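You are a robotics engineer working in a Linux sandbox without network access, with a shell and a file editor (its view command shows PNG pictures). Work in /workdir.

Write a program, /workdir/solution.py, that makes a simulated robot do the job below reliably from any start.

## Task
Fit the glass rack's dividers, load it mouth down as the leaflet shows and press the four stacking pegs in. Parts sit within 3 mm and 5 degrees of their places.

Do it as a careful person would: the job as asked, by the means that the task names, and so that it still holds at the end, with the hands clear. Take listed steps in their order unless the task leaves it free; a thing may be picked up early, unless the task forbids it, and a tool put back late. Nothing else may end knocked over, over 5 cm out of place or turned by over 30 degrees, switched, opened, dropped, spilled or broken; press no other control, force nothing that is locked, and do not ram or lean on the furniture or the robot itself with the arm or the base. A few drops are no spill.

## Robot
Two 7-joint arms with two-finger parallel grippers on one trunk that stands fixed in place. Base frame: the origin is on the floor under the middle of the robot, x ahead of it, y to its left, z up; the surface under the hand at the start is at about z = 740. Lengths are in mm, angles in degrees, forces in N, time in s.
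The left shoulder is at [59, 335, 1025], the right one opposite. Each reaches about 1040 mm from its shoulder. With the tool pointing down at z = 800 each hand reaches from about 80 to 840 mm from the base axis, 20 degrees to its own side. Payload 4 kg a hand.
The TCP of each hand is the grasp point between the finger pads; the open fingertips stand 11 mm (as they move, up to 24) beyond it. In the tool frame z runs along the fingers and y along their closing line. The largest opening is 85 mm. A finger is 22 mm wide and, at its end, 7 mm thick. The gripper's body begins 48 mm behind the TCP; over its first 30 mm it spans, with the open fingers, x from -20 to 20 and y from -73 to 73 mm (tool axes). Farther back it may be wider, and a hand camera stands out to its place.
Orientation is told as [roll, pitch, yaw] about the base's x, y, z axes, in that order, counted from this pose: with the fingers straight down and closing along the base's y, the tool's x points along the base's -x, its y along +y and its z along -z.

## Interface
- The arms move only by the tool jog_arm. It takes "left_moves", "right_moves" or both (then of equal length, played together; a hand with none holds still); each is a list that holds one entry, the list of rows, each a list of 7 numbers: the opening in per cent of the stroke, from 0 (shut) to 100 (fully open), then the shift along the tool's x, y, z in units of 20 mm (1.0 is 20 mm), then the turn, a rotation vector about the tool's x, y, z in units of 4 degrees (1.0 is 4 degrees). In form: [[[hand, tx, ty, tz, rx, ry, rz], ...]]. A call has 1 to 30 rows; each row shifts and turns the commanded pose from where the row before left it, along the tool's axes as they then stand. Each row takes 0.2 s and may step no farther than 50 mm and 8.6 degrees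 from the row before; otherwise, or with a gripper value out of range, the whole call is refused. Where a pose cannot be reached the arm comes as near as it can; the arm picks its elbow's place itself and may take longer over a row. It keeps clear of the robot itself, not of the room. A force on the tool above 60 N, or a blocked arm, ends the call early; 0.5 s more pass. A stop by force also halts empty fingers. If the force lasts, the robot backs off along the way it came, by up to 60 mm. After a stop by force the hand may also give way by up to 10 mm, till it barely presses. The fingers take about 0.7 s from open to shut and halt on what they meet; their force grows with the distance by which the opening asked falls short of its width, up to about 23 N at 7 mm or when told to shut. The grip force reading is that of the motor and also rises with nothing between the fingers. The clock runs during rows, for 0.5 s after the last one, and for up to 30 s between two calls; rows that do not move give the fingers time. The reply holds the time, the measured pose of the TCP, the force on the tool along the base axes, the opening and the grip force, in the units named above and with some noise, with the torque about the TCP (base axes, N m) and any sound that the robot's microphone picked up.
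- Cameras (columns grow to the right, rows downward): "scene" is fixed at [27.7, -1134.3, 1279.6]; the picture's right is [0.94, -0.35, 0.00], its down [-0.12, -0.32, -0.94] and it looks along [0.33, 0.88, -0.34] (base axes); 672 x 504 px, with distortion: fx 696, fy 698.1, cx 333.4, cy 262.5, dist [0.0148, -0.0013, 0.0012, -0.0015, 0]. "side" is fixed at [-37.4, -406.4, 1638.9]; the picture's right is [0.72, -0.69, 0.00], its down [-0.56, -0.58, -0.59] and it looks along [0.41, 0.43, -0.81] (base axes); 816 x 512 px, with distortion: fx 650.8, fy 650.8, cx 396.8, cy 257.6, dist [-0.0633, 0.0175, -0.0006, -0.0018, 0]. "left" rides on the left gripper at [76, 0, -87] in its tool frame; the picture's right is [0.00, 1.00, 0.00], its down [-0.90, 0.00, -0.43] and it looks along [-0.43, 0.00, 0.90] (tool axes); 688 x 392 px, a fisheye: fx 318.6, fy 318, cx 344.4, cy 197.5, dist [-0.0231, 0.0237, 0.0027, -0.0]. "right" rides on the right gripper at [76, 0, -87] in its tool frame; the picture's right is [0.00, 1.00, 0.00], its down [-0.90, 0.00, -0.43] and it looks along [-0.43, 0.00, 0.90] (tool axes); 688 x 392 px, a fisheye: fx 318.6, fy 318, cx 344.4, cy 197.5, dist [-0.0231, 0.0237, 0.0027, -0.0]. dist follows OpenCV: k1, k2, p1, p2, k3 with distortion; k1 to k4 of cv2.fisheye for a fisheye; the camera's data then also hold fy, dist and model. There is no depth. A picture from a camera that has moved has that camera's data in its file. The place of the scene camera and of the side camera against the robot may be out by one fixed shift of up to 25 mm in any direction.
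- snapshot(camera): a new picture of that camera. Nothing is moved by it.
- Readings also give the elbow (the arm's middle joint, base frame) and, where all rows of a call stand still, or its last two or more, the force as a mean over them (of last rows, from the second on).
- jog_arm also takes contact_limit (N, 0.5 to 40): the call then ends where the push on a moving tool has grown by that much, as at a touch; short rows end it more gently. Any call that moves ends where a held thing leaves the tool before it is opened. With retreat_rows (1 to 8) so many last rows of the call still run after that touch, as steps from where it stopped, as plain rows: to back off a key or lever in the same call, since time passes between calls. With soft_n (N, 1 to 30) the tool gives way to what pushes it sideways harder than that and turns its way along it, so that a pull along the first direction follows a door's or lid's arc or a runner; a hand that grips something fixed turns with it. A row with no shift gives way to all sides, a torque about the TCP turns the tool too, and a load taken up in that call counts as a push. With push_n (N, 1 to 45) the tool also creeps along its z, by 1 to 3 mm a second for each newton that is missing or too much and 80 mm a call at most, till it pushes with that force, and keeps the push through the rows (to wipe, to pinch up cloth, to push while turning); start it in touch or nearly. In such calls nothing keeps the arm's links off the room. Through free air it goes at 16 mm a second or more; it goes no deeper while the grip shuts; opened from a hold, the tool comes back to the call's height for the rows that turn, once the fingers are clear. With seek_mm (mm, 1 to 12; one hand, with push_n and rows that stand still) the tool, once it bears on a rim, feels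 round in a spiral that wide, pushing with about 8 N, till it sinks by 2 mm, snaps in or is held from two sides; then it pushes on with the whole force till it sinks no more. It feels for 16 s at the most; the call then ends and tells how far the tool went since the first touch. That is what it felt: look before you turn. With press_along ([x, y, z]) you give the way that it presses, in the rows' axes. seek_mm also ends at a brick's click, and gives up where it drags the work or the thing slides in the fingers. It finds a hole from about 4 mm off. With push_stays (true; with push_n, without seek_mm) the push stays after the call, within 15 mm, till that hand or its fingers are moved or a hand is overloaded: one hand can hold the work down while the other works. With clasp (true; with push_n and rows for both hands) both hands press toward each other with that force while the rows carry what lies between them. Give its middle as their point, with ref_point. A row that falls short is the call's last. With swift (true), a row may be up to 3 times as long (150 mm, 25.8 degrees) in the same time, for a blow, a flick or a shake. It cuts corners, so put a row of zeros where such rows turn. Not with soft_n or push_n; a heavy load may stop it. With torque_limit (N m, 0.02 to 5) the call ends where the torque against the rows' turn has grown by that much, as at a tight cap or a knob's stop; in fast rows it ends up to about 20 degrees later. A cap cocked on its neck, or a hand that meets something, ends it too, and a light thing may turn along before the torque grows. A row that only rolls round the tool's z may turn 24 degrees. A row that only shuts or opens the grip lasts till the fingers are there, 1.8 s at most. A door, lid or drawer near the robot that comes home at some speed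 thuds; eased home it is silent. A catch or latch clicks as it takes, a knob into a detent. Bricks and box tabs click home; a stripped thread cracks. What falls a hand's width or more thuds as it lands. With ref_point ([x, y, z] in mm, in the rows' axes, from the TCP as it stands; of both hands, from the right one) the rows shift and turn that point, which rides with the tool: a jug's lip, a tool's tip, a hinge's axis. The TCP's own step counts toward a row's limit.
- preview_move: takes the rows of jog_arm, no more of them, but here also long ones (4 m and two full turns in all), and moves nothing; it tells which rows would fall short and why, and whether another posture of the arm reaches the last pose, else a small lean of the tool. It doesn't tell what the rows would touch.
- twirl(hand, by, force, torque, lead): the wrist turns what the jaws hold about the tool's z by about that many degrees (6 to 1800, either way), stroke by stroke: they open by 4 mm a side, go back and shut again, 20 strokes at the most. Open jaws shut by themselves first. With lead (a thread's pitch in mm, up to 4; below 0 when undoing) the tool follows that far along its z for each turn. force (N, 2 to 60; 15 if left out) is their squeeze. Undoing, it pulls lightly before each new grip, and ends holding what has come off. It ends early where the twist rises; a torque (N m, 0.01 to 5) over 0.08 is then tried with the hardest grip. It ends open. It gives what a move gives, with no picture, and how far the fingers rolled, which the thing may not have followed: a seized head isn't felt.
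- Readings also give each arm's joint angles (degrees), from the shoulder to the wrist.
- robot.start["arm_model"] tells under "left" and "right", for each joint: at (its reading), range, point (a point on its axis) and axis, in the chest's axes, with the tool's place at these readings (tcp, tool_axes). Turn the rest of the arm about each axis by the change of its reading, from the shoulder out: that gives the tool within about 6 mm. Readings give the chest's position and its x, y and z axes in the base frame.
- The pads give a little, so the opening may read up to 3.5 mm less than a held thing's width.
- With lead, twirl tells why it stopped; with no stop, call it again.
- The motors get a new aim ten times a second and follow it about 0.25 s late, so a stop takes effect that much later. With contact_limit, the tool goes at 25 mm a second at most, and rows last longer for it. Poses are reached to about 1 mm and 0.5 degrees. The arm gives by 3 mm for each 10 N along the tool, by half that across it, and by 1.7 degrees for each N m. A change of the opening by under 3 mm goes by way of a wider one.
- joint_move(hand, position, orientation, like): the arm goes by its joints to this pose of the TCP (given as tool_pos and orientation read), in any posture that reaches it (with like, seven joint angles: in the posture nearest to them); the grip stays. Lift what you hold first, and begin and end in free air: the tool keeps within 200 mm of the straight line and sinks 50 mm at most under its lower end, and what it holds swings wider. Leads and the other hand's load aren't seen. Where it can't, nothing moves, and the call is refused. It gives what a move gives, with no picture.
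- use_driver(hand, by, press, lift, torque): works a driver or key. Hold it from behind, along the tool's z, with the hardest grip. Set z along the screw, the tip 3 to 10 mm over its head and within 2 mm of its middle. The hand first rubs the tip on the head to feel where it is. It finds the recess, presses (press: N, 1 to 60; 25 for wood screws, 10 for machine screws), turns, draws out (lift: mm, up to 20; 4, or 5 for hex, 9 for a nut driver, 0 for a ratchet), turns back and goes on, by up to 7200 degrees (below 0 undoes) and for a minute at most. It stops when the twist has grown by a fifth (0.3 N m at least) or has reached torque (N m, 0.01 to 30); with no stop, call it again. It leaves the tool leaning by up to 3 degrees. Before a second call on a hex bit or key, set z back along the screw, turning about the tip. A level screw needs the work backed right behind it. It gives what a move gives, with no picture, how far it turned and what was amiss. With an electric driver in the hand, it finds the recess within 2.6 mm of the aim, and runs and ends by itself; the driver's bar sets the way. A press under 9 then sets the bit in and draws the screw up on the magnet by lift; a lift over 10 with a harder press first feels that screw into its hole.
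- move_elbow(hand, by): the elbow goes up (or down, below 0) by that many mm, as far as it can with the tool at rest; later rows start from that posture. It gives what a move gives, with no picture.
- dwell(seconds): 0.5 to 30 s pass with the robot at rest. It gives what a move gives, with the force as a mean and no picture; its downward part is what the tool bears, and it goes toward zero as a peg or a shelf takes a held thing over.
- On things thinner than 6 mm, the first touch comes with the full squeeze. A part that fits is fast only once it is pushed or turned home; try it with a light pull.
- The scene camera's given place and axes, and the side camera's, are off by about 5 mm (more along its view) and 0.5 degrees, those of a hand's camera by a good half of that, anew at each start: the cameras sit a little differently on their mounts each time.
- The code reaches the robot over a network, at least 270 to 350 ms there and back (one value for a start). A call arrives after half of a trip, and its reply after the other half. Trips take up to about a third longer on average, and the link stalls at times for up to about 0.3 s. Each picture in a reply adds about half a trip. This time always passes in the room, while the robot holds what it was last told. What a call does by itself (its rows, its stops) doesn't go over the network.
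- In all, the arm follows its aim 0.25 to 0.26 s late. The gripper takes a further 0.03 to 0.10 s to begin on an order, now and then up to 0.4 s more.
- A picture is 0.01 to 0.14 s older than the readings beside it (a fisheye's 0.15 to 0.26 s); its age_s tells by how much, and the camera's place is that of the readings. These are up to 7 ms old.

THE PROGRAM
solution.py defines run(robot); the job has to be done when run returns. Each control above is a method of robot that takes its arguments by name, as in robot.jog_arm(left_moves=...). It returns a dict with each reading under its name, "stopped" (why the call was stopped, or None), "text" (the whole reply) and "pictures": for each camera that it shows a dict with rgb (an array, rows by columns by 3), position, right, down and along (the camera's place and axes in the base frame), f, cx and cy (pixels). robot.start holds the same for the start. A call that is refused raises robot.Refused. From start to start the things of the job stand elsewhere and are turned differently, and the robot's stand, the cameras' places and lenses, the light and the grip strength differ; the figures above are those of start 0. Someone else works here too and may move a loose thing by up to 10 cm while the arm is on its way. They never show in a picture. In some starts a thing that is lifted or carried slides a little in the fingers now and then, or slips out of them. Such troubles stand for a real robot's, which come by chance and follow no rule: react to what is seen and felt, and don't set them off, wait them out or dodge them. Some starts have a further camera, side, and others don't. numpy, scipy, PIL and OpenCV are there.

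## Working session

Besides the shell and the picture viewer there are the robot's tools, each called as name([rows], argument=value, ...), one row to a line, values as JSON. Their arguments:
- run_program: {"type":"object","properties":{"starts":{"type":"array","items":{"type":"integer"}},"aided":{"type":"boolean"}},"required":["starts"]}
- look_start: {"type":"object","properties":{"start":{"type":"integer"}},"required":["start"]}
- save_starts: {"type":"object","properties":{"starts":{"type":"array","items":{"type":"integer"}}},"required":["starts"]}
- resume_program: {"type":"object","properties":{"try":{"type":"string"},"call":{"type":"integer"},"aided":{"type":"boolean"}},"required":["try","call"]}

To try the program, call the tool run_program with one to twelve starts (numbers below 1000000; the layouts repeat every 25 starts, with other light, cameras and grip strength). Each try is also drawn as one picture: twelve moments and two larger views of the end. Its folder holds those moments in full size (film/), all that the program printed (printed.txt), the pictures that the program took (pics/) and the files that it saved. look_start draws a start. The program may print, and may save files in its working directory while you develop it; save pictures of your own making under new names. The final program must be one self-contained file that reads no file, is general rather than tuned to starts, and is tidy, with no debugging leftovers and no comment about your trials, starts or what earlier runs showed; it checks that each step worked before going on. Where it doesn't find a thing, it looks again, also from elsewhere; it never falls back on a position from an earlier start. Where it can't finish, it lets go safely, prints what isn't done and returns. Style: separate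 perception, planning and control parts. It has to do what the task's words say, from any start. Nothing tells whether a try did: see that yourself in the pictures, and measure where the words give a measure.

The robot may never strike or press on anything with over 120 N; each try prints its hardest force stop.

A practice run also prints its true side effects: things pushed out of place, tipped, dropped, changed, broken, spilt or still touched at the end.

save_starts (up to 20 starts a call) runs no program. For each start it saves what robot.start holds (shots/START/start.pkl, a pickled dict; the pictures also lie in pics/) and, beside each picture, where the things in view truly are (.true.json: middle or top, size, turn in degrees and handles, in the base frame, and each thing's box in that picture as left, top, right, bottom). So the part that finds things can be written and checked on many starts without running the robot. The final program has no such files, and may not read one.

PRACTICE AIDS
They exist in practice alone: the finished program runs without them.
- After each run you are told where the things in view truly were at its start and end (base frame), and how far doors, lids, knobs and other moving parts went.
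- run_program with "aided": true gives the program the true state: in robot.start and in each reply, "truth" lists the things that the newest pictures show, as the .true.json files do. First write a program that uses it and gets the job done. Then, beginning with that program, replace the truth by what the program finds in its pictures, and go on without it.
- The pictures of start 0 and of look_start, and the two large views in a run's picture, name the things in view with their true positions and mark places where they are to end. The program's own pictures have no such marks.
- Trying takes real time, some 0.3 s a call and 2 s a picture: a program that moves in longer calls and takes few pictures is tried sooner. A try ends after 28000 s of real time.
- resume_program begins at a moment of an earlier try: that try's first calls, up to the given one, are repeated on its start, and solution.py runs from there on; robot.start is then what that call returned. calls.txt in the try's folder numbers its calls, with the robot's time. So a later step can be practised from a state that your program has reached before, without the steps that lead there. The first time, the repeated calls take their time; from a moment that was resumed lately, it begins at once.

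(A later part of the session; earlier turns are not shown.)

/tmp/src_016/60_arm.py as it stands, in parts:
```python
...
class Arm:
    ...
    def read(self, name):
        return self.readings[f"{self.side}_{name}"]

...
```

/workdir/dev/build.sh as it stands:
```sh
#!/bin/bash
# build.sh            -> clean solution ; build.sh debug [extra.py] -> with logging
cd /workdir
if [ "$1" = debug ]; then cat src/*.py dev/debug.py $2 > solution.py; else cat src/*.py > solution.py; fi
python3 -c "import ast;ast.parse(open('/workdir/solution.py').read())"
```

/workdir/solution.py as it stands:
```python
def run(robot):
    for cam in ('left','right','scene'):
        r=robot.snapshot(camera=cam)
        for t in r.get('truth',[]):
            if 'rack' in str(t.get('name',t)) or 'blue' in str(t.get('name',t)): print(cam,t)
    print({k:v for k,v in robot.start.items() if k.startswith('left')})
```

```bash
cd /workdir; dev/build.sh debug; grep -c "HELD \(blue\|yellow\)" runs/01[0-35-7]_start*/log.txt | awk -F: '{s+=$2} END {print "dividers held",s}'; grep -n "met something" runs/01[0-35-7]_start*/log.txt | cut -c1-150; grep -nE "^CAL|  rack \[" runs/017_start157/log.txt | head -8 | cut -c1-200
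```

```text
dividers held 258
runs/010_start0/log.txt:412:!! SETBACK in fetch : the fingers met something on their way down to the stacking peg
runs/010_start0/log.txt:426:!! SETBACK in fetch : the fingers met something on their way down to the stacking peg
runs/010_start0/log.txt:438:!! SETBACK in fetch : the fingers met something on their way down to the stacking peg
runs/010_start5/log.txt:157:!! SETBACK in put_in : the yellow divider met something on its way in
runs/010_start6/log.txt:82:!! SETBACK in put_in : the blue divider met something on its way in
runs/010_start6/log.txt:133:!! SETBACK in put_in : the blue divider met something on its way in
runs/012_start55/log.txt:161:!! SETBACK in put_in : the yellow divider met something on its way in
runs/012_start57/log.txt:95:!! SETBACK in put_in : the blue divider met something on its way in
runs/012_start58/log.txt:496:!! SETBACK in put_in : the stacking peg met something on its way in
runs/012_start58/log.txt:509:!! SETBACK in put_in : the stacking peg met something on its way in
runs/013_start82/log.txt:96:!! SETBACK in put_in : the blue divider met something on its way in
runs/015_start101/log.txt:357:!! SETBACK in put_in : the tasting glass met something on its way in
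runs/015_start101/log.txt:387:!! SETBACK in put_in : the tasting glass met something on its way in
runs/015_start101/log.txt:412:!! SETBACK in put_in : the tasting glass met something on its way in
runs/015_start101/log.txt:439:!! SETBACK in put_in : the tasting glass met something on its way in
runs/015_start101/log.txt:463:!! SETBACK in put_in : the tasting glass met something on its way in
runs/015_start101/log.txt:489:!! SETBACK in put_in : the tasting glass met something on its way in
runs/015_start102/log.txt:1027:!! SETBACK in put_in : the tasting glass met something on its way in
runs/015_start102/log.txt:1042:!! SETBACK in put_in : the tasting glass met something on its way in
runs/015_start102/log.txt:1094:!! SETBACK in put_in : the tasting glass met something on its way in
runs/015_start102/log.txt:1116:!! SETBACK in put_in : the tasting glass met something on its way in
runs/015_start102/log.txt:1135:!! SETBACK in put_in : the tasting glass met something on its way in
runs/015_start102/log.txt:1155:!! SETBACK in put_in : the tasting glass met something on its way in
runs/015_start102/log.txt:1176:!! SETBACK in put_in : the tasting glass met something on its way in
runs/015_start102/log.txt:1200:!! SETBACK in put_in : the tasting glass met something on its way in
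runs/015_start106/log.txt:348:!! SETBACK in fetch : the fingers met something on their way to the tasting glass
runs/015_start106/log.txt:364:!! SETBACK in fetch : the fingers met something on their way to the tasting glass
runs/015_start106/log.txt:379:!! SETBACK in fetch : the fingers met something on their way to the tasting glass
runs/015_start106/log.txt:396:!! SETBACK in fetch : the fingers met something on their way to the tasting glass
runs/015_start106/log.txt:412:!! SETBACK in fetch : the fingers met something on their way to the tasting glass
runs/015_start106/log.txt:430:!! SETBACK in fetch : the fingers met something on their way to the tasting glass
runs/015_start106/log.txt:446:!! SETBACK in fetch : the fingers met something on their way to the tasting glass
runs/015_start106/log.txt:462:!! SETBACK in fetch : the fingers met something on their way to the tasting glass
runs/015_start106/log.txt:477:!! SETBACK in fetch : the fingers met something on their way to the tasting glass
runs/015_start107/log.txt:100:!! SETBACK in put_in : the blue divider met something on its way in
runs/017_start157/log.txt:103:!! SETBACK in put_in : the blue divider met something on its way in
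runs/017_start157/log.txt:130:!! SETBACK in put_in : the blue divider met something on its way in
runs/017_start157/log.txt:153:!! SETBACK in put_in : the blue divider met something on its way in
18:CAL left 6 [0.42, 0.72, 0.63, -0.49, -0.06, -0.02, 0.0, 0.0, 0.21] rack [431.2 -46.9 740. ] ax[  0   0 100] yaw11.2 (4.6s)
36:CAL right 6 [3.27, -1.31, 1.01, -0.16, 0.34, 0.33, 0.37, -0.12, 1.91] rack [431.2 -46.9 740. ] ax[  0   0 100] yaw11.2 (4.7s)
57:  rack [431.5 -47. ] 11.16 share 0.91 (0.0s)
69:  rack [431.7 -47.1] 11.25 share 0.95 (0.0s)
87:  rack [431.7 -47.2] 11.21 share 0.96 (0.0s)
98:  rack [431.7 -49.5] 10.71 share 0.55 (0.0s)
99:  rack [430.5 -43. ] 10.71 share 0.88 (0.0s)
100:  rack [430.5 -43. ] 10.72 share 0.89 (0.0s)
```

```bash
cd /workdir; cat src/30_parts.py
```

```text
# ---- Dividers, glasses and pegs

def round_edges(kind, bases, axes, eye, count):
    """The edges of a round part in many poses, as seen from the eye.

    Gives points, tangents, the way out, whether each lies on the outline and whether it can be seen.
    """
    outline = np.array(OUTLINE[kind])
    axes = np.broadcast_to(axes, bases.shape)[:, None]
    to_eye = eye - bases[:, None]
    eye_h = np.sum(to_eye * axes, axis=2, keepdims=True)
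    eye_r = np.maximum(np.linalg.norm(to_eye - eye_h * axes, axis=2, keepdims=True), 1e-6)
    front = (to_eye - eye_h * axes) / eye_r
    side = np.cross(axes, front)
    faces = [(0.0, -1.0)] + [unit([dh, -dr]) for dh, dr in np.diff(outline, axis=0)] + [(0.0, 1.0)]
    pieces = []

    def add(h, r, cos, sin, tangent, out, on_outline, seen):
        shape = np.broadcast_shapes(np.shape(h), cos.shape, eye_h.shape)[:2]
        share = (PIN - h) / np.maximum(eye_h - h, 1e-6)
        crossing = np.hypot(r * cos + share * (eye_r - r * cos), r * sin * (1 - share))
        behind_head = (kind == "peg") & (h < PIN) & (eye_h > PIN) & (crossing < outline[:, 1].max() + 0.7)
        vectors = bases[:, None] + h * axes + r * (cos * front + sin * side), tangent, out
        pieces.append([np.broadcast_to(v, (*shape, 3)) for v in vectors]
                      + [np.broadcast_to(flag, (*shape, 1))[..., 0] for flag in (on_outline, seen & ~behind_head)])

    for k, (h, r) in enumerate(outline):
        if r < outline[:, 1].max() and k + 1 < len(outline) and outline[k + 1, 0] == h:
            continue
        cos, sin = circle(max(12, round(count * r / 25))).T[:2, None, :, None]
        below, above = (n[0] * (eye_r * cos - r) + n[1] * (eye_h - h) > 0 for n in faces[k:k + 2])
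        normal = np.add(faces[k], faces[k + 1])
        add(h, r, cos, sin, cos * side - sin * front, normal[0] * (cos * front + sin * side) + normal[1] * axes,
            below ^ above, below | above if k == len(outline) - 1 and kind in GLASSES else below ^ above)
    for (h0, r0), (h1, r1) in zip(outline, outline[1:]):
        if h1 - h0 > 8:
            slope = (r1 - r0) / (h1 - h0)
            h = np.linspace(h0 + 2, h1 - 2, max(3, round(count * (h1 - h0) / 160)))[None, :, None]
            graze = (r0 + slope * (eye_h - h0)) / eye_r
            cos = np.clip(graze, -1, 1)
            for sin in (np.sqrt(1 - cos * cos), -np.sqrt(1 - cos * cos)):
                out = cos * front + sin * side
                add(h, r0 + slope * (h - h0), cos, sin, axes + slope * out, out, True, np.abs(graze) < 0.97)
    return [np.concatenate(column, axis=1) for column in zip(*pieces)]


def divider_edges(kind, pose, eye):
    """Like round_edges, for one divider. The corners on its slotted side are chamfered."""
    half = np.array([DIVIDER_HALF, DIVIDER_THICK / 2, DIVIDER_HEIGHT / 2])
    eye = pose.local(eye) - half * EZ
    runs = (np.linspace(-88, 88, 36), np.array([-0.4, 0.0, 0.4] * 3), np.linspace(-22, 22, 12))
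    rows = []
    for along, run in enumerate(runs):
        for signs in itertools.product((-1, 1), repeat=2):
            normals = np.delete(np.eye(3), along, axis=0) * np.array(signs)[:, None]
            out = normals.sum(axis=0)
            first, second = normals @ (eye - out * half) > 0
            shown = first != second and (along != 1 or out[2] > 0)
            corner = out * half
            if along == 1 and (out[2] > 0) == (kind == "blue"):
                corner -= DIVIDER_CHAMFER * normals[int(out @ (eye - corner) > 0) ^ int(first)]
            rows += [(corner + s * np.eye(3)[along] + half * EZ, np.eye(3)[along], out, shown) for s in run]
    points, tangents, out, shown = (np.array(column) for column in zip(*rows))
    return pose.apply(points), tangents @ pose.R.T, out @ pose.R.T, shown, shown


def part_edges(part, eye):
    if part.kind in DIVIDERS:
        return divider_edges(part.kind, part.pose, eye)
    return [a[0] for a in round_edges(part.kind, part.pose.p[None], part.axis, eye, 90 if part.kind == "peg" else 56)]


def part_matches(view, part, reach, obstacles):
    """A part's edge points found in a view: points, pixels, normals; and how many were sought."""
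    points, tangents, out, on_outline, seen = part_edges(part, view.pose.p)
    sought = seen & (on_outline | (part.kind == "clear"))
    sought[sought] = view.sees(points[sought], obstacles)
    points = points[sought]
    pixels, normals = view.normals(points, tangents[sought], out[sought])
    if part.kind == "clear":
        offset, found = view.edge_offsets(view.grey, pixels, normals, reach, 0, 2.0)
        doubled = np.column_stack([normals[:, 0] ** 2 - normals[:, 1] ** 2, 2 * normals[:, 0] * normals[:, 1]])
        found &= np.sum(view.sample(view.grain, pixels + offset[:, None] * normals) * doubled, axis=1) > 0.15
    else:
        sure, amount = view.tint(part.kind)
        image, least = (sure, 0.15) if reach > 3 else (amount, 6.0)
        offset, found = view.edge_offsets(image, pixels, normals, reach, -1, least)
        found &= view.sample(sure, pixels + (offset[:, None] - 1.5) * normals) > 0.3
    return points[found], (pixels + offset[:, None] * normals)[found], normals[found], len(points)


def fit_part(views, part, spread, frame=None, obstacles=(), reaches=(10, 6, 4, 2.5, 2)):
    """Lays a part's edges on those of the views. Its fit becomes the share of them that lie right.

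    spread tells how far it may shift (mm) and turn (degrees) from its pose, along and about the frame's axes.
    """
    frame = frame or Pose(part.middle, np.eye(3))
    obstacles = [obstacle for obstacle in obstacles if obstacle.distance(part.middle) < 160]
    stiffness = np.diag(0.6 / np.square(np.maximum(spread, 1e-3)))
    inside, state = frame.inverse() @ part.pose, np.zeros(6)

    def placed():
        return frame @ Pose(state[:3], from_rotvec(state[3:])) @ inside

    for reach in reaches:
        pose = placed()
        matches = [part_matches(view, Part(part.kind, pose), reach, obstacles) for view in views]
        if sum(len(m[0]) for m in matches) < 8:
            return Part(part.kind, pose)
        for _ in range(4):
            moved, errors, slopes = placed() @ pose.inverse(), [], []
            for view, (points, pixels, normals, _) in zip(views, matches):
                points = moved.apply(points)
                probes = view.project(points + np.vstack([np.zeros(3), 0.1 * frame.R.T])[:, None])
                across = np.sum((probes - pixels) * normals, axis=2)
                pull = (across[1:] - across[0]).T / 0.1
                errors.append(across[0])
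                slopes.append(np.hstack([pull, np.radians(np.cross(frame.local(points) - state[:3], pull))]))
            errors, slopes = np.concatenate(errors), np.vstack(slopes)
            weighted = slopes.T / (1 + (errors / (reach / 3.5)) ** 2) / 3
            state = state - np.linalg.solve(weighted @ slopes + stiffness, weighted @ errors + stiffness @ state)
    part = Part(part.kind, placed(), np.sum(np.abs(errors) < 1.0) / max(sum(m[3] for m in matches), 40))
    if part.kind == "clear":
        part.fit *= np.clip((veil_share(views, part, obstacles) - 0.3) / 0.3, 0, 1)
    return part


def veil_share(views, part, obstacles):
    """How much of a clear glass's body shows its tint; faint edges alone are found on a bare table too."""
    points = part.middle + 0.7 * (part.surface() - part.middle)
    tints = [view.sample(view.tint("clear")[0], view.project(points))[view.sees(points, obstacles)] for view in views]
    return sum(map(np.sum, tints)) / max(sum(map(len, tints)), 10)


def colour_share(views, kind, points):
    """For each row of points, the share of those in view that show the kind's colour (or a glint)."""
    shown = seen = 0
    for view in views:
        pixels = view.project(points)
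        clear = view.sample(view.clear, pixels) > 0.99
        glint = view.sample(view.rgb, pixels).min(axis=-1) > 235 if kind == "brass" else 0
        shown = shown + np.sum(np.maximum(view.sample(view.tint(kind)[0], pixels), 0.5 * glint) * clear, axis=-1)
        seen = seen + clear.sum(axis=-1)
    return shown / np.maximum(seen, points.shape[-2] / 2)


def core_points(kind, bases, axes):
    return bases[:, None] + np.linspace(0.35, 0.85, 4)[:, None] * height_of(kind) * axes[:, None]


def grain_along(view, points, tangents):
    """How well the view's edges run along the tangents at these points, from -1 to 1."""
    pixels = view.project(points)
    u, v = np.moveaxis(unit(view.project(points + tangents) - pixels), -1, 0)
    grain = view.sample(cv2.GaussianBlur(view.grain, (0, 0), 1.6), pixels)
    return grain[..., 0] * (v * v - u * u) - grain[..., 1] * 2 * u * v


def outline_scores(views, kind, bases, axes):
    """How well the edges of the views run along those of a round part, for each of many poses."""
    total, count = np.zeros(len(bases)), np.zeros(len(bases))
    for view in views:
        rows = np.flatnonzero(view.sees(bases + axes * height_of(kind) / 2))
        for chunk in np.array_split(rows, 1 + len(rows) // 4000) if len(rows) else ():
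            points, tangents, _, _, seen = round_edges(kind, bases[chunk], axes[chunk], view.pose.p, 18)
            total[chunk] += np.sum(seen * grain_along(view, points, tangents), axis=1)
            count[chunk] += seen.sum(axis=1)
    return total / (count + 25)


def round_guesses(views, kind, middles, axes, most):
    """The likeliest poses of a round part among all pairs of these middles and axes."""
    middles = middles[colour_share(views, kind, middles[:, None]) > 0.45]
    middles, axes = np.repeat(middles, len(axes), axis=0), np.tile(axes, (len(middles), 1))
    bases = middles - axes * height_of(kind) / 2
    if not len(bases):
        return []
    scores = outline_scores(views, kind, bases, axes)
    scores += 0.5 * (colour_share(views, kind, core_points(kind, bases, axes)) - 0.7)
    guesses = []
    while len(guesses) < most and scores.max() > 0.1:
        best = scores.argmax()
        guesses.append(Pose(bases[best], axes_around(axes[best])))
        scores[(np.linalg.norm(middles - middles[best], axis=1) < 15) & (axes @ axes[best] > 0)] = 0
    return guesses


def divider_guesses(views, kind, floor):
    """Poses of dividers on edge that would explain the long patches of their colour."""
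    guesses = []
    for view in views:
        mask = cv2.morphologyEx((view.tint(kind)[0] * view.clear > 0.5).astype(np.uint8), cv2.MORPH_CLOSE,
                                np.ones((5, 5), np.uint8))
        for contour in cv2.findContours(mask, cv2.RETR_EXTERNAL, cv2.CHAIN_APPROX_NONE)[0]:
            if len(contour) < 100:
                continue
            spots = view.on_level(contour[:, 0], TABLE + TRAY + DIVIDER_HEIGHT)
            spots = view.on_level(contour[:, 0], floor(spots.mean(axis=0)) + DIVIDER_HEIGHT)
            along = np.linalg.svd(spots - spots.mean(axis=0), full_matrices=False)[2][0]
            across = np.cross(EZ, along)
            across *= np.sign(across @ (spots.mean(axis=0) - view.pose.p))
            a, b = np.percentile(spots @ along, (0.5, 99.5))
            if 0.6 < (b - a) / (2 * DIVIDER_HALF) < 1.4:
                far = np.percentile(spots @ across, 80) - DIVIDER_THICK / 2
                for middle in {a + DIVIDER_HALF, b - DIVIDER_HALF}:
                    foot = middle * along + far * across
                    guesses.append(level_pose(*foot[:2], floor(foot), heading(along)))
    return guesses


def level_grid(centre, reach, step, floor, height, taken):
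    """Points of a grid at a height over the floor, without those at which something else is known to be."""
    points = box_corners(*(np.arange(c - r, c + r + 0.1, step) for c, r in zip(centre, np.broadcast_to(reach, 2))), (0,))
    points[:, 2] = floor(points) + height
    for obstacle in taken:
        points = points[obstacle.distance(points) > 5]
    return points


def distinct(parts):
    """Keeps the best fitting of all parts that claim the same room."""
    kept = []
    for part in sorted(parts, key=lambda p: -p.fit):
        if all(np.linalg.norm(part.middle - other.middle) > (14 if "peg" in (part.kind, other.kind) else 35)
               for other in kept):
            kept.append(part)
    return kept


def find_standing(views, kind, centre, reach, floor, taken):
    """The parts of a kind that stand within reach of the centre; floor gives the height under any point."""
    if kind in DIVIDERS:
        guesses, spread = divider_guesses(views, kind, floor), (20, 20, 0.7, 1, 0.3, 5)
    else:
        middles = level_grid(centre, reach, 3.0 if kind == "peg" else 4.0, floor, height_of(kind) / 2, taken)
        guesses, spread = round_guesses(views, kind, middles, EZ[None], 8), (10, 10, 0.5, 0, 0, 0)
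    reaches = (5, 3, 2, 2) if kind == "clear" else (8, 5, 4, 2.5, 2)
    return distinct(fit_part(views, Part(kind, pose), spread, Pose(pose.p, pose.R), reaches=reaches) for pose in guesses)


def find_lying(views, kind, centre, reach, floor, taken):
    """The round parts of a kind that lie on their side."""
    middles = level_grid(centre, reach, 3.0 if kind == "peg" else 5.0, floor, radius_of(kind, height_of(kind) / 2), taken)
    guesses = round_guesses(views, kind, middles, circle(24), 6)
    return distinct(fit_part(views, Part(kind, pose), (10, 10, 1, 3, 3, 10), reaches=(8, 5, 4, 2.5, 2)) for pose in guesses)


def stray_colour(view, kind, obstacles):
    """An image that is up to 1 where a kind's colour shows that nothing known explains, and down to -1 where none does."""
    stray = 2 * view.tint(kind)[0] - 1
    for obstacle in obstacles:
        if isinstance(obstacle, Part):
            behind = view.cover([obstacle.surface()], grow=3) > 0
            stray[behind] = 0 if HUES[obstacle.kind] == HUES[kind] else np.maximum(stray[behind], -0.3)
        elif isinstance(obstacle, Leaflet):
            page = box_corners(np.linspace(-PAGE_HALF, PAGE_HALF, 9), np.linspace(0, PAGE_TOP, 7), (0,))
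            stray[view.cover([obstacle.page.apply(page)]) > 0] = 0
    return stray * view.clear


def stray_spot(view, kind, centre, obstacles):
    """Where the biggest unexplained patch of a kind's colour near the centre is; None if there is none."""
    width = 3.0 if kind == "peg" else 10.0 if kind == "clear" else 6.0
    stray = cv2.GaussianBlur(stray_colour(view, kind, obstacles), (0, 0), width)
    _, _, stats, middles = cv2.connectedComponentsWithStats((stray > 0.3).astype(np.uint8))
    spots = view.on_level(middles, TABLE + 30)
    areas = stats[:, cv2.CC_STAT_AREA] * (np.linalg.norm(spots - centre, axis=1) < 260)
    areas[0] = 0
    return spots[areas.argmax()] if areas.max() > 2 * width ** 2 else None


def skin(kind):
    """Points over a part, from its middle, and for each its normal times its share of the whole skin."""
    if kind in DIVIDERS:
        points = box_corners(np.linspace(-88, 88, 12), (0,), (-20, 0, 20))
        return points, np.tile(EY / len(points), (len(points), 1))
    height = height_of(kind)
    rings = [(circle(7) * radius_of(kind, h) + h * EZ, circle(7) * 2 * radius_of(kind, h) * height / 42)
             for h in (np.arange(6) + 0.5) * height / 6]
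    rings += [(circle(4) * 0.65 * radius_of(kind, h) + h * EZ, np.tile(EZ * radius_of(kind, h) ** 2 / 4, (4, 1)))
              for h in (0, height)]
    points, normals = (np.vstack(column) for column in zip(*rings))
    return points - height / 2 * EZ, normals / np.linalg.norm(normals, axis=1).sum()


def tumbled_guesses(views, kind, centre, obstacles):
    """Poses, however turned, in which a part would cover most of the stray colour round the centre, and little else."""
    random, (points, normals) = np.random.default_rng(0), skin(kind)
    strays = [cv2.GaussianBlur(stray_colour(view, kind, obstacles), (0, 0), 2.0) for view in views]

    def scores(middles, turns):
        spots, faces = (np.einsum("nij,kj->nki", turns.as_matrix(), rows) for rows in (points, normals))
        spots += middles[:, None]
        covered = sum(view.sample(stray, view.project(spots))
                      * np.abs(np.einsum("nki,ni->nk", faces, unit(view.pose.p - middles)))
                      for view, stray in zip(views, strays))
        return covered.sum(axis=1) - 0.05 * np.maximum(TABLE - spots[..., 2].min(axis=1), 0)

    step = 4.0 if kind == "peg" else 8.0
    middles = box_corners(*(c + np.arange(-12, 13) * step for c in centre[:2]), TABLE + np.arange(4.0, 130, step))
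    depth = sum(view.sample(cv2.GaussianBlur(stray, (0, 0), step), view.project(middles))
                for view, stray in zip(views, strays))
    middles = np.repeat(middles[np.argsort(-depth)[:300]], 60, axis=0)
    turns = Rotation.random(len(middles), random)
    best, tries = np.argsort(-scores(middles, turns))[:24], 40
    for spread in np.geomspace(12, 1, 12):
        shifts, swings = spread * random.normal(size=(2, len(best) * tries, 3))
        shifts[::tries] = swings[::tries] = 0
        middles = middles[best.repeat(tries)] + shifts * step / 8
        turns = turns[best.repeat(tries)] * Rotation.from_rotvec(swings * [2, 1, 1], degrees=True)
        merit = scores(middles, turns).reshape(-1, tries)
        best = (merit.argmax(axis=1) + tries * np.arange(len(best)))[np.argsort(-merit.max(axis=1))]
    return [Pose(middles[i] - R[:, 2] * height_of(kind) / 2, R) for i, R in zip(best[:8], turns[best[:8]].as_matrix())]


def find_tumbled(views, kind, centre, obstacles):
    """The part near the centre that has come to rest in whatever pose. The views must be from different sides."""
    def fitted(part):
        return fit_part(views, part, (8, 8, 8, 8, 8, 8), None, obstacles, (8, 5, 4, 2.5, 2, 2))

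    def holes_filled(part):
        holes = part.pose.apply(box_corners(DIVIDER_HOLES, (0,), (DIVIDER_HOLE_ROW[kind],)))
        return colour_share(views, kind, holes) - 0.12 * part.axis[2]

    guesses = [Part(kind, pose) for pose in tumbled_guesses(views, kind, centre, obstacles)]
    part = max((fitted(part) for guess in guesses for part in (guess, guess.upended())), key=lambda p: p.fit)
    return fitted(min(part, part.upended(), key=holes_filled)) if kind in DIVIDERS else part


def in_sight(views, part, obstacles):
    """Whether most of a part's outline would show in one of the views."""
    obstacles = [obstacle for obstacle in obstacles if obstacle.distance(part.middle) < 160]
    for view in views:
        points, _, _, on_outline, seen = part_edges(part, view.pose.p)
        points = points[on_outline & seen]
        if np.linalg.norm(part.middle - view.pose.p) < 480 and view.sees(points, obstacles).mean() > 0.6:
            return True
    return False


def refit(views, part, floor, obstacles):
    """Fits a part at rest anew, near the pose that it was known to have; what is on the floor stays on it."""
    gap = part.surface()[:, 2].min() - floor(part.middle)
    frame = Pose(part.middle, part.pose.R if part.kind in DIVIDERS and part.tilt < 5 else np.eye(3))
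    if abs(gap) > 2.5 or 8 < part.tilt < 80:
        spread = (2, 2, 0.5 * len(views), 1.5, 1.5, 2)
    else:
        gap -= DIVIDER_THICK / 2 * abs(part.pose.R[2, 1]) if part.kind in DIVIDERS else 0
        part = Part(part.kind, part.pose.shifted(-gap * EZ))
        spread = (4, 4, 0.4, *((2, 2, 4) if part.tilt >= 5 else (0.7, 0.2, 2) if part.kind in DIVIDERS else (0, 0, 0)))
    fits = [fit_part(views, part, spread, frame, obstacles, (4, 2.5, 2))]
    if fits[0].fit < SURE_FIT:
        fits.append(fit_part(views, part, spread, frame, obstacles, (10, 7, 4, 2.5, 2)))
    return max(fits, key=lambda p: p.fit)


def fit_held(views, kind, tool, in_hand, obstacles):
    """Finds how a part sits in the fingers; it can have slid along them and swung about their closing line."""
    pads = Pose(tool.apply([0, 0, 10]), tool.R)
    roll = 8 if kind in DIVIDERS and grip_width(kind, in_hand) > DIVIDER_THICK else 0.4
    best = None
    for x, z, swing in ((0, 0, 0), (0, 7, 0), (6, 3, 0), (-6, 3, 0), (0, 3, 9), (0, 3, -9), (0, 14, 0),
                        (12, 3, 0), (-12, 3, 0), (0, 3, 18), (0, 3, -18)):
        guess = pads @ Pose(np.array([x, 0, z]), turn(EY, swing)) @ pads.inverse() @ tool @ in_hand
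        reaches = (4, 3, 2.5, 2) if best is None else (10, 7, 4, 2.5, 2)
        part = fit_part(views, Part(kind, guess), (3, 0.3, 3, roll, 3, 0.4), pads, obstacles, reaches)
        if best is None or part.fit > 1.25 * best.fit + 0.02:
            best = part
        if best.fit > SURE_FIT:
            break
    return Part(kind, tool.inverse() @ best.pose, best.fit)
```

```bash
cd /workdir; for f in 012_start57:95 013_start82:96 015_start107:100 012_start55:161; do d=${f%:*}; l=${f#*:}; echo == $d; sed -n "$((l-21)),$((l+16))p" runs/$d/log.txt | grep -v "look v" | cut -c1-135; done
```

```text
== 012_start57
PLAN left blue at [630.1 245.8 771.5] tilt 0 cost 1.1 skew 0 open 24 tool [630.1 245.9 796.8] [-0.1  0.  89.8] end [400.6 -53.7 798.4] 
     #86 l t142.7 n13 [631.  245.2 887. ] e [ 0.9 -0.9  0.2] [ 0. -0. 90.] F [ 0.3 -0.2 -0.8] w 24.0    
  recheck b[-0.1  0.1 -0.5]:1.00 y[ 0.4  0.2 -0. ]:0.91 (0.1s)
     #88 l t144.9 n3 [630.6 246.7 838.2] e [ 0.3  0.5 -0.1] [ 0.  0. 90.] F [0.3 0.  0.3] w 24.0    
     #90 l t148.3 n10 [629.8 246.4 796.3] e [-0.1  0.5 -0.3] [-0.  0. 90.] F [ 0.3  0.1 -0.3] w 24.0  {'contact_limit': 4.0}  
     #91 l t150.0 n2 [629.9 246.3 796.6] e [0.  0.2 0.1] [-0.  0. 90.] F [0.7 0.6 1. ] w 2.8    
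HELD blue w 2.8 in hand [ 0.3  0.  52.5] ax[   0    0 -100] yaw0.2 (0.7s)
     #94 l t156.4 n23 [400.4 -54.2 872. ] e [-0.1 -0.6  1.6] [ -0.   0. 101.] F [ 0.4  0.4 -0.7] w 2.8    
  rack [432.7 -47.1] 11.24 share 0.90 (0.0s)
  INHAND blue [-0.7  0.6 49.5] ax[   0   -2 -100] yaw0.0 fit 0.75 (0.1s)
  slid 3.4 (0.2s)
     #97 l t158.9 n2 [400.9 -53.3 863.6] e [0.8 0.1 2.2] [ -3.  -2. 102.] F [ 0.  -0.4  0. ] w 2.8    
     #98 l t160.1 n2 [400.2 -53.9 861.2] e [ 0.6 -0.4  1.1] [ -3.  -2. 101.] F [0.2 0.5 0. ] w 2.8    
     #99 l t163.8 n14 [401.8 -54.2 834.1] e [1.5 0.  2.7] [ -1.  -1. 101.] F [-0.4  1.5  4.2] w 2.8  {'contact_limit': 10.0}  
     #100 l t165.5 n7 [401.3 -54.  825.7] e [ 2.6  0.2 23.9] [  0.  -1. 101.] F [-0.8  0.8  1.7] w 2.8  {'contact_limit': 10.0} stopped
     #101 l t167.0 n6 [400.9 -54.3 825.3] e [ 0.6 -0.1 20.9] [  0.  -1. 101.] F [ 0.  -0.2  1.2] w 2.8  {'contact_limit': 10.0} stopped
     #102 l t169.0 n6 [401.2 -53.9 867.6] e [0.9 0.3 0.2] [  0.  -0. 101.] F [ 0.1 -0.2  0. ] w 2.8    
!! SETBACK in put_in : the blue divider met something on its way in
     #105 l t171.1 n2 [399.9 -54.4 867.4] e [-0.4 -0.2 -0. ] [  0.  -1. 101.] F [-0.8  0.7 -0.3] w 2.8    
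  rack [431.6 -43.3] 10.84 share 0.93 (0.0s)
  INHAND blue [ 9.6 -0.1 48.5] ax[-29  -1 -96] yaw-0.1 fit 0.65 (0.1s)
  slid 30.8 (0.2s)
     #108 l t173.8 n3 [399.5 -53.8 861.1] e [-0.1 -0.1 -0.3] [ 14.   2. 101.] F [ 0.4  0.  -0.6] w 2.8    
     #109 l t177.5 n14 [399.1 -54.2 830.9] e [-0.6  0.3 -0.3] [ 17.   3. 101.] F [ 0.6 -0.8 -1.6] w 2.8  {'contact_limit': 10.0}  
     #110 l t179.8 n7 [400.1 -54.8 804.4] e [ 0.  -0.2  0.1] [ 17.   3. 101.] F [-1.1  0.6  0.3] w 2.8  {'contact_limit': 10.0}  
     #111 l t181.4 n4 [400.4 -55.1 796.7] e [ 0.7 -0.8  5.6] [ 17.   3. 101.] F [0.1 0.2 8.8] w 2.8  {'contact_limit': 10.0}  
     #112 l t182.7 n2 [400.5 -55.1 796.8] e [0.1 0.  0.1] [ 17.   3. 101.] F [-0.5  0.7  0.5] w 2.8    
     #113 l t184.1 n2 [400.5 -55.1 796.8] e [0.1 0.  0.1] [ 17.   3. 101.] F [0.3 0.6 0.1] w 14.1    
     #114 l t186.8 n9 [401.3 -55.8 887.4] e [ 0.8 -0.7  0.6] [ 17.   3. 101.] F [-0.4  0.2 -0.7] w 14.1    
  rack [432.  -43.5] 10.89 share 0.87 (0.0s)
== 013_start82
     #84 l t147.2 n13 [630.4 255.9 886.4] e [-0.1 -0.3 -0.2] [-0. -0. 90.] F [ 0.2  0.2 -0.2] w 24.1    
  recheck b[-0.4 -0.8  0.1]:1.00 y[-0.6 -0.2 -0. ]:0.83 (0.1s)
     #86 l t149.2 n3 [629.2 255.8 839.9] e [-0.9  0.6  1.3] [-0. -0. 90.] F [0.  0.5 0.8] w 24.1    
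     #88 l t150.9 n2 [630.2 255.4 838.8] e [-0.5  0.3  0.9] [-0. -0. 90.] F [-0.5  0.5  0.6] w 24.1    
     #89 l t153.7 n10 [630.9 255.7 795.7] e [ 0.4  0.5 -0.5] [-0. -0. 90.] F [ 0.   0.9 -0.8] w 24.1  {'contact_limit': 4.0}  
     #90 l t155.4 n2 [630.7 255.6 796. ] e [0.1 0.2 0. ] [ 0.  0. 90.] F [-0.2 -0.7  1.1] w 2.6    
HELD blue w 2.6 in hand [10.5 -0.2 51.6] ax[   0    1 -100] yaw-0.1 (1.3s)
     #93 l t161.7 n23 [399.1 -43.3 871.5] e [ 1.  -0.   1.8] [ -0.   0. 101.] F [-0.3 -0.8 -0.4] w 2.6    
  rack [432.3 -46.7] 11.25 share 0.92 (0.0s)
  INHAND blue [ 7.7 -0.4 51. ] ax[   0    1 -100] yaw-0.1 fit 0.76 (0.1s)
  slid 3.0 (0.2s)
     #96 l t164.1 n2 [399.1 -45.2 863. ] e [ 0.8 -0.6  0.6] [ -4.  -0. 102.] F [-0.5  0.  -0.1] w 2.6    
     #97 l t165.3 n2 [398.  -45.  861.7] e [ 0.2 -0.8 -0.4] [ -4.  -0. 101.] F [0.3 0.  0. ] w 2.6    
     #98 l t168.9 n14 [398.6 -45.6 834.8] e [ 0.2 -0.1  1.8] [ -1.   0. 101.] F [0.2 0.7 1.9] w 2.6  {'contact_limit': 10.0}  
     #99 l t170.8 n7 [398.  -45.8 821.4] e [-0.3 -0.4 16.5] [ -0.   0. 101.] F [-0.3  0.8  2. ] w 2.6  {'contact_limit': 10.0} stopped 
     #100 l t172.2 n5 [398.5 -46.1 821.4] e [ 0.1 -0.6 15.4] [ -0.   0. 101.] F [0.8 0.7 0.8] w 2.6  {'contact_limit': 10.0} stopped in
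     #101 l t174.3 n6 [398.2 -45.5 868.7] e [-0.2 -0.  -0.3] [  0.   1. 101.] F [ 0.   0.  -0.9] w 2.6    
!! SETBACK in put_in : the blue divider met something on its way in
     #104 l t176.2 n2 [398.1 -45.5 868.4] e [-0.3 -0.  -0.6] [  0.   1. 101.] F [ 0.3  1.  -0.7] w 2.6    
  rack [432.4 -46.7] 11.24 share 0.90 (0.0s)
  INHAND blue [18.4 -1.  47.1] ax[-29   1 -96] yaw-0.1 fit 0.80 (0.1s)
  slid 32.6 (0.2s)
     #107 l t178.9 n3 [398.9 -48.4 862.3] e [0.2 0.  0.2] [ 13.   3. 101.] F [ 0.4 -0.3  0. ] w 2.6    
     #108 l t182.7 n15 [398.8 -48.9 831.8] e [-0.1  0.4 -0.7] [ 17.   4. 101.] F [ 0.5 -0.4 -0.1] w 3.1  {'contact_limit': 10.0}  
     #109 l t184.9 n7 [398.9 -49.8 806.7] e [-0.  -0.3  0.8] [ 16.   4. 101.] F [ 0.5 -1.  -0.6] w 3.1  {'contact_limit': 10.0}  
     #110 l t186.7 n4 [399.3 -49.2 797.2] e [ 0.4 -0.1  5.3] [ 16.   4. 101.] F [-0.8 -0.2  0.6] w 2.8  {'contact_limit': 10.0} stopped
     #111 l t188.1 n2 [399.3 -49.2 797.1] e [ 0.   0.  -0.1] [ 16.   4. 101.] F [-0.7 -0.7  0.3] w 14.1    
     #112 l t190.7 n9 [400.  -49.1 887.3] e [0.7 0.1 0.1] [ 16.   4. 101.] F [ 0.4 -0.6  0.3] w 14.1    
  rack [431.9 -46.3] 11.21 share 0.95 (0.0s)
MEASURE blue [-33.   0.] err [1.2 1.2 0.3] fit 0.94 d [ 0.5 -1.1  1.2] (0.1s)
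== 015_start107
     #89 l t155.7 n2 [630.7 246.5 839.1] e [-0.7  0.3 -0. ] [-0.  2. 90.] F [ 0.  -0.5  0.2] w 24.1    
     #90 l t158.5 n10 [631.5 245.5 797.7] e [ 0.8 -0.1  1. ] [-0.  1. 90.] F [ 0.   0.2 -0.3] w 24.1  {'contact_limit': 4.0}  
     #91 l t159.7 n2 [630.5 245.  796.7] e [ 0.7 -0.9  0.6] [-0.  1. 90.] F [-0.5  0.3 -0.9] w 24.1    
     #92 l t161.3 n2 [630.4 245.3 796.7] e [ 0.3 -0.2  0.4] [-0.  1. 90.] F [ 0.2  0.  -0.3] w 2.8    
HELD blue w 2.8 in hand [-0.6 -0.1 52.4] ax[   0    0 -100] yaw0.0 (0.8s)
     #95 l t167.7 n23 [399.8 -51.8 871.3] e [-0.4  1.3  1. ] [ -1.   0. 101.] F [-0.3 -1.  -1.1] w 2.8    
  rack [432.5 -46.1] 11.26 share 0.92 (0.0s)
  INHAND blue [-2.  -0.2 51.2] ax[   1    0 -100] yaw-0.2 fit 0.75 (0.1s)
  slid 2.3 (0.2s)
     #98 l t170.0 n2 [399.8 -52.9 863.6] e [-0.3  0.3  0.4] [ -4.  -1. 101.] F [-0.3  0.9 -0.8] w 2.8    
     #99 l t173.9 n15 [401.3 -54.4 838.2] e [ 1.  -0.3  5. ] [ -1.  -0. 101.] F [-0.5  2.4  6.1] w 2.8  {'contact_limit': 10.0}  
     #100 l t175.8 n8 [401.2 -54.6 824.9] e [ 2.  -0.7 23.7] [ -1.  -0. 101.] F [-0.5  1.5  3.2] w 2.8  {'contact_limit': 10.0} stopped
     #101 l t177.2 n5 [401.  -54.7 824.9] e [ 0.7 -0.6 18.7] [ -0.   0. 101.] F [-0.6  2.1  1.9] w 2.8  {'contact_limit': 10.0} stopped
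     #102 l t180.0 n10 [399.5 -55.3 893.8] e [-0.8 -1.2 -0.4] [  0.   0. 101.] F [ 0.7 -0.6  0.5] w 2.8    
  rack [431.6 -43.2] 10.95 share 0.89 (0.0s)
  INHAND blue [ 9.2 -0.5 49.4] ax[-29   0 -96] yaw-0.0 fit 0.79 (0.4s)
  slid 31.2 (0.5s)
!! SETBACK in put_in : the blue divider met something on its way in
!! no route left [400.  -54.6 894.1] [ -0.3   0.1 101. ] -> [400.  -54.8 868. ] [ 16.3   3.4 100.9] (0.0s)
!! no route left [400.  -54.6 894.1] [ -0.3   0.1 101. ] -> [400.  -54.8 868. ] [ 16.3   3.4 100.9] (0.0s)
!! no route left [400.  -54.6 894.1] [ -0.3   0.1 101. ] -> [400.  -54.8 868. ] [ 16.3   3.4 100.9] (0.0s)
     #107 l t187.9 n24 [ 447.   434.6 1033. ] e [ 2. -1.  3.] [ 0.  0. -0.] F [-1.   1.  -1.7] w 2.8    
!! untwist left -> [ 445.   436.1 1029.6] [-62.  29. -71.  92.  28.  79. 167.] (0.0s)
!! no route left [ 445.   436.1 1029.6] [-0.1  0.3 -0.1] -> [400.  -54.8 868. ] [ 16.3   3.4 100.9] (0.0s)
     #110 r t193.3 n13 [ 445.4 -463.8 1029.6] e [ 0.4  0.6 -0.4] [ 0.  0. -0.] F [-0.1  0.1  0.7] w 85.2    
     #112 l t199.3 n24 [401.9 -54.8 867.3] e [ 1.9  0.  -0.6] [ 16.   3. 101.] F [ 0.2 -0.5  0.2] w 2.8    
     #114 r t202.9 n12 [ 372.9 -259.1  960. ] e [-1.2 -0.6  1. ] [ 41.  -7. -10.] F [-0.2 -0.2 -0.1] w 85.2    
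  rack [431.5 -42.9] 10.97 share 0.92 (0.0s)
  INHAND blue [ 7.9 -0.8 50.3] ax[-29   1 -96] yaw0.1 fit 0.75 (0.1s)
  slid 1.8 (0.2s)
     #117 l t205.3 n2 [402.1 -55.9 861.8] e [ 2.3 -0.7 -0.9] [ 13.   3. 101.] F [-0.5 -0.2  0. ] w 2.8    
     #118 l t206.6 n2 [399.1 -54.9 863. ] e [ 0.6 -0.1 -0.2] [ 13.   3. 101.] F [-0.4 -0.4  0.5] w 2.8    
== 012_start55
PLAN left yellow at [637.3 251.1 772.1] tilt 0 cost 7.9 skew 0 open 24 tool [636.8 241.2 797.5] [-0.1 -0.5 88.7] end [575.  -22.6 798.4
     #140 l t233.1 n16 [636.4 241.5 887.1] e [ 0.3  0.1 -0.3] [-0. -0. 89.] F [0.9 0.3 0.1] w 24.1    
  recheck y[ 0.2 -0.3 -0.4]:1.00 (0.1s)
     #142 l t235.2 n3 [637.2 241.4 838.2] e [ 0.   0.4 -0.9] [ 0. -0. 88.] F [ 0.  -0.1  0.7] w 24.1    
     #144 l t238.8 n10 [637.3 240.9 797. ] e [ 0.   0.3 -0.6] [-0. -0. 89.] F [-0.3  0.2  0.2] w 24.1  {'contact_limit': 4.0}  
     #145 l t240.5 n2 [637.3 240.9 797.4] e [0.  0.2 0. ] [-0. -0. 89.] F [-1.2 -0.1  0.4] w 2.9    
HELD yellow w 2.9 in hand [-10.1  -0.   52.7] ax[   0    0 -100] yaw180.0 (0.7s)
     #148 l t247.4 n25 [576.2 -22.5 870.8] e [1.2 0.  0.1] [ -0.  -0. 179.] F [ 0.7 -0.3 -0.9] w 2.9    
  rack [565.  -55.6] -0.52 share 0.93 (0.0s)
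  INHAND yellow [-10.3  -0.3  52.9] ax[   1    1 -100] yaw-179.9 fit 0.86 (0.1s)
  slid 1.0 (0.2s)
     #151 l t249.9 n2 [574.2 -23.  866.6] e [ 0.2 -0.4  1.1] [ -0.  -4. 180.] F [ 0.7  0.5 -0.1] w 2.9    
     #152 l t253.8 n15 [575.2 -22.8 834.5] e [ 0.1 -0.2 -0.5] [ -0.  -1. 180.] F [ 0.6  0.8 -0.5] w 2.9  {'contact_limit': 10.0}  
     #153 l t256.0 n7 [575.2 -22.7 808.8] e [ 0.2 -0.1  0.5] [ -1.  -0. 179.] F [-0.4  0.1 -1.1] w 2.9  {'contact_limit': 10.0}  
     #154 l t257.6 n4 [576.8 -22.8 804.9] e [ 1.8 -0.2 10.2] [ -1.   0. 180.] F [0.  0.2 0.5] w 2.9  {'contact_limit': 10.0} stopped in
     #155 l t259.3 n4 [576.9 -22.8 805. ] e [ 1.8 -0.2 10. ] [ -1.  -0. 179.] F [-1.6  0.   1.5] w 2.9  {'contact_limit': 10.0} stopped
     #156 l t262.2 n10 [575.4 -22.6 870. ] e [ 0.3  0.  -1. ] [ -0.  -1. 179.] F [ 0.4 -0.3  0. ] w 2.9    
!! SETBACK in put_in : the yellow divider met something on its way in
     #159 l t264.4 n2 [575.4 -22.8 871.1] e [ 0.3 -0.2  0.1] [ -0.  -1. 179.] F [ 0.3  0.2 -1.5] w 2.9    
  rack [565.1 -55.8] -0.53 share 0.93 (0.0s)
  INHAND yellow [-10.9  -0.2  58.3] ax[   1    1 -100] yaw-180.0 fit 0.82 (0.1s)
  slid 5.5 (0.2s)
     #162 l t266.9 n2 [574.5 -22.8 870.5] e [ 0.3 -0.2 -0.4] [ -0.  -4. 179.] F [-0.4  0.8 -0.9] w 2.9    
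     #163 l t270.6 n14 [575.7 -22.6 839.9] e [ 0.2 -0.  -0.5] [ -1.  -1. 179.] F [-0.6  0.1 -0.8] w 2.9  {'contact_limit': 10.0}  
     #164 l t272.8 n7 [575.2 -22.6 814.2] e [-0.2 -0.   0.6] [ -1.  -1. 179.] F [-0.3  0.6  0.1] w 2.9  {'contact_limit': 10.0}  
     #165 l t274.5 n4 [576.1 -22.7 804.9] e [ 0.4 -0.1  4.9] [ -1.  -0. 179.] F [-2.3  1.3  8.5] w 2.9  {'contact_limit': 10.0}  
     #166 l t275.8 n2 [576.1 -22.7 805. ] e [0.  0.  0.1] [ -1.  -0. 180.] F [-0.6  0.7  1.2] w 2.9    
     #167 l t277.7 n2 [576.1 -22.7 805. ] e [0.  0.  0.1] [ -1.  -0. 179.] F [-0.3  0.   0.2] w 14.2    
     #168 l t280.4 n9 [576.7 -22.7 895.3] e [0.6 0.  0.3] [ -1.  -0. 179.] F [-1.5  1.   0. ] w 14.2    
  rack [564.2 -56. ] -0.45 share 0.96 (0.0s)
```

```bash
cd /workdir; cat dev/load.py; cat > /tmp/d.py <<'E'
import re,glob,numpy as np
rows=[]
for f in sorted(glob.glob('/workdir/runs/01[3567]_start*/log.txt')):
    h=None
    L=open(f).read().split('\n')
    for i,l in enumerate(L):
        m=re.match(r'HELD (blue|yellow) .*in hand \[(.*?)\]',l)
        if m: h=np.array(m[2].split(),float)
        m=re.match(r'  INHAND (blue|yellow) \[(.*?)\].*fit ([\d.]+)',l)
        if m and h is not None:
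            d=np.array(m[2].split(),float)-h; h=None
            nxt=next((x for x in L[i:] if x.startswith(('MEASURE','!! SETBACK'))),'')
            rows.append((f.split('/')[-2],m[1],d,float(m[3]),'SETB' in nxt))
D=np.array([r[2] for r in rows]); print(len(D),np.median(D,0),np.percentile(D[:,0],[2,10,25,50,75,90,98]))
for r in rows:
    if abs(r[2][0])>1.2 or r[4]: print(r[0],r[1],r[2].round(1),r[3],r[4])
E
python3 /tmp/d.py
```

```text
import glob,pickle,sys,os,time,json
for _f in sorted(glob.glob('/workdir/src/*.py')): exec(compile(open(_f).read(),_f,'exec'))
np.set_printoptions(suppress=True,linewidth=170,precision=2)
Z6=np.zeros(9)
def rp(r,side): return Pose(np.array(r[side+'_tool_pos'],float),Rotation.from_euler('xyz',r[side+'_orientation'],degrees=True).as_matrix()@TOOL_DOWN)
CAL=pickle.load(open('/workdir/dev/cal007.pkl','rb'))
def v7(s,i): return lv(f'/workdir/runs/007_start{s}/v{i:03d}.pkl',mount=CAL[s,'left' if 2<=i<=10 else 'right'])
def lv(f,side='left',mount=None,w=None):
    pic,r=pickle.load(open(f,'rb'))
    if isinstance(pic['rgb'],bytes):
        pic['rgb']=cv2.imdecode(np.frombuffer(pic['rgb'],np.uint8),1)[...,::-1]; side=r['side']
        if mount is None: mount=r['mount']
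    if mount is None: mount=Z6
    mount=np.r_[mount,np.zeros(9-len(mount))]; T=rp(r,side).shifted(mount[6:]); w=r.get(side+'_grip_width',85) if w is None else w
    v=None
    if 'other_mount' in r:
        A=Arm(None,side,r); B=Arm(None,'left' if side=='right' else 'right',r); A.other=B; A.mount=mount; B.mount=r['other_mount']; v=A.view(pic)
    v=v or View(pic,[T.apply(p) for p in finger_parts(w)],mount); v.tool=T; v.r=r; return v
def sv(s):
    d=pickle.load(open(f'/workdir/shots/{s}/start.pkl','rb')); return [View(d['pictures'][c],[rp(d,c).apply(p) for p in finger_parts(85)],Z6) for c in ('left','right')]
def draw(v,pts=(),sc=2,mask=False,cols=((0,0,255),(0,255,0),(255,0,255),(255,255,0),(0,255,255)),px=()):
    im=v.rgb[...,::-1].copy()
    if mask: im[v.clear<.5]=im[v.clear<.5]//2+np.array([100,0,0],np.uint8)
    im=cv2.resize(im,None,fx=sc,fy=sc,interpolation=cv2.INTER_CUBIC if sc>1 else cv2.INTER_AREA)
    for k,P in enumerate([v.project(np.asarray(P)) for P in pts if len(P)]+list(px)):
        for u in P.reshape(-1,2):
            if np.abs(u).max()<5000: cv2.circle(im,tuple(np.round(((u+.5)*sc-.5)*8).astype(int).tolist()),7,cols[k%len(cols)],-1,cv2.LINE_AA,3)
    return im
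def tile(ims,cols,out='/tmp/m.png'):
    h=max(i.shape[0] for i in ims); w=max(i.shape[1] for i in ims)
    ims=[np.pad(i,((0,h-i.shape[0]),(0,w-i.shape[1]),(0,0))) for i in ims]
    while len(ims)%cols: ims.append(np.zeros_like(ims[0]))
    cv2.imwrite(out,np.vstack([np.hstack(ims[i:i+cols]) for i in range(0,len(ims),cols)]))

def pe(v,part):
    p,t,o,rim,vis=part_edges(part,v.pose.p); return p[vis]
def crop(v,im,sc,P,m=25):
    u=v.project(np.asarray(P).reshape(-1,3)); a=np.maximum(u.min(0)-m,0); b=u.max(0)+m
    return im[int(a[1]*sc):int(b[1]*sc),int(a[0]*sc):int(b[0]*sc)]

_casts={}
def rv(run,i,**k):
    v=lv(f'/workdir/runs/{run}/v{i:03d}.pkl',**k)
    if 'cast' in v.r: v.cast=v.r['cast']; return v
    if run not in _casts:
        V=[lv(f'/workdir/runs/{run}/v{j:03d}.pkl') for j in range(1,25) if os.path.exists(f'/workdir/runs/{run}/v{j:03d}.pkl')]
        _casts[run]={s:np.median([w.cast for w in V if w.r['side']==s],axis=0) for s in SIDES}
    v.cast=_casts[run][v.r['side']]; return v
def scene_of(v):
    d=v.r['scene']; T=lambda t: None if t is None else Pose(*t); sc=Scene()
    sc.rack=T(d['rack']); sc.leaflet=d['leaflet'] and Leaflet(T(d['leaflet']))
    sc.places=[Place(k,T(a),T(b)) for k,a,b in d['places']]; sc.loose=[Part(k,T(a)) for k,a in d['loose']]
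    sc.fittings=[Block(T(a),h) for a,h in d.get('fittings',[])]; sc.trays=[T(t) for t in d.get('trays',[])]
    sc.load=d['load'] and (d['load'][0],d['load'][1],T(d['load'][2])); return sc
def ov(v,sc=1,scene=None):
    S=scene or scene_of(v); P=[pe(v,p) for p in S.things()]
    return draw(v,[np.vstack(P)[::2] if P else []],sc=sc)
def survey_views(run,idx=range(3,19)):
    v24=rv(run,24); mts={v24.r['side']:v24.r['mount'],('left' if v24.r['side']=='right' else 'right'):v24.r['other_mount']}
    return [rv(run,i,mount=mts[rv(run,i).r['side']]) for i in idx], scene_of(rv(run,19))
def ortho(v,frame,half,sc=2):
    a,b=np.meshgrid(np.arange(-half[0],half[0],1/sc),np.arange(-half[1],half[1],1/sc))
    return v.sample(v.rgb,v.project(frame.apply(np.stack([a,b,0*a],-1))))[...,::-1].copy()
160 [-0.2  0.1 -0.4] [-1.946 -1.1   -0.6   -0.2    0.2    0.7    1.7  ]
013_start79 blue [1.9 0.4 9.2] 0.8 False
013_start79 yellow [2.8 0.1 4.6] 0.84 False
013_start82 blue [-2.8 -0.2 -0.6] 0.76 True
013_start85 blue [-1.7 -0.1  0. ] 0.71 False
015_start102 blue [-1.7  0.1 -1.5] 0.7 False
015_start105 blue [ 1.2 -0.3  4.7] 0.85 False
015_start106 blue [-1.5  0.1  0.1] 0.8 False
015_start107 blue [-1.4 -0.1 -1.2] 0.75 True
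016_start110 blue [-2.1  0.4 -1.2] 0.8 False
016_start126 yellow [-1.3 -0.3 -0.9] 0.87 False
016_start131 blue [-2.2  0.  -0.9] 0.65 False
016_start132 blue [-1.2 -0.2 -0.9] 0.78 False
017_start13 yellow [ 1.6 -0.3  4.8] 0.9 False
017_start14 blue [ 1.3  0.1 -0.6] 0.81 False
017_start14 blue [ 1.7  0.2 -1.2] 0.71 False
017_start154 yellow [ 1.4  0.6 -0.4] 0.87 False
017_start157 blue [-1.6  0.2  0.7] 0.72 True
017_start159 blue [-2.  -0.5 -2.4] 0.82 False
017_start160 blue [-1.4  0.1 -0.9] 0.85 False
017_start161 yellow [ 1.7  0.4 -0.4] 0.87 False
017_start161 yellow [1.7 0.3 5.5] 0.75 False
017_start17 yellow [1.3 0.2 4.3] 0.87 False
```

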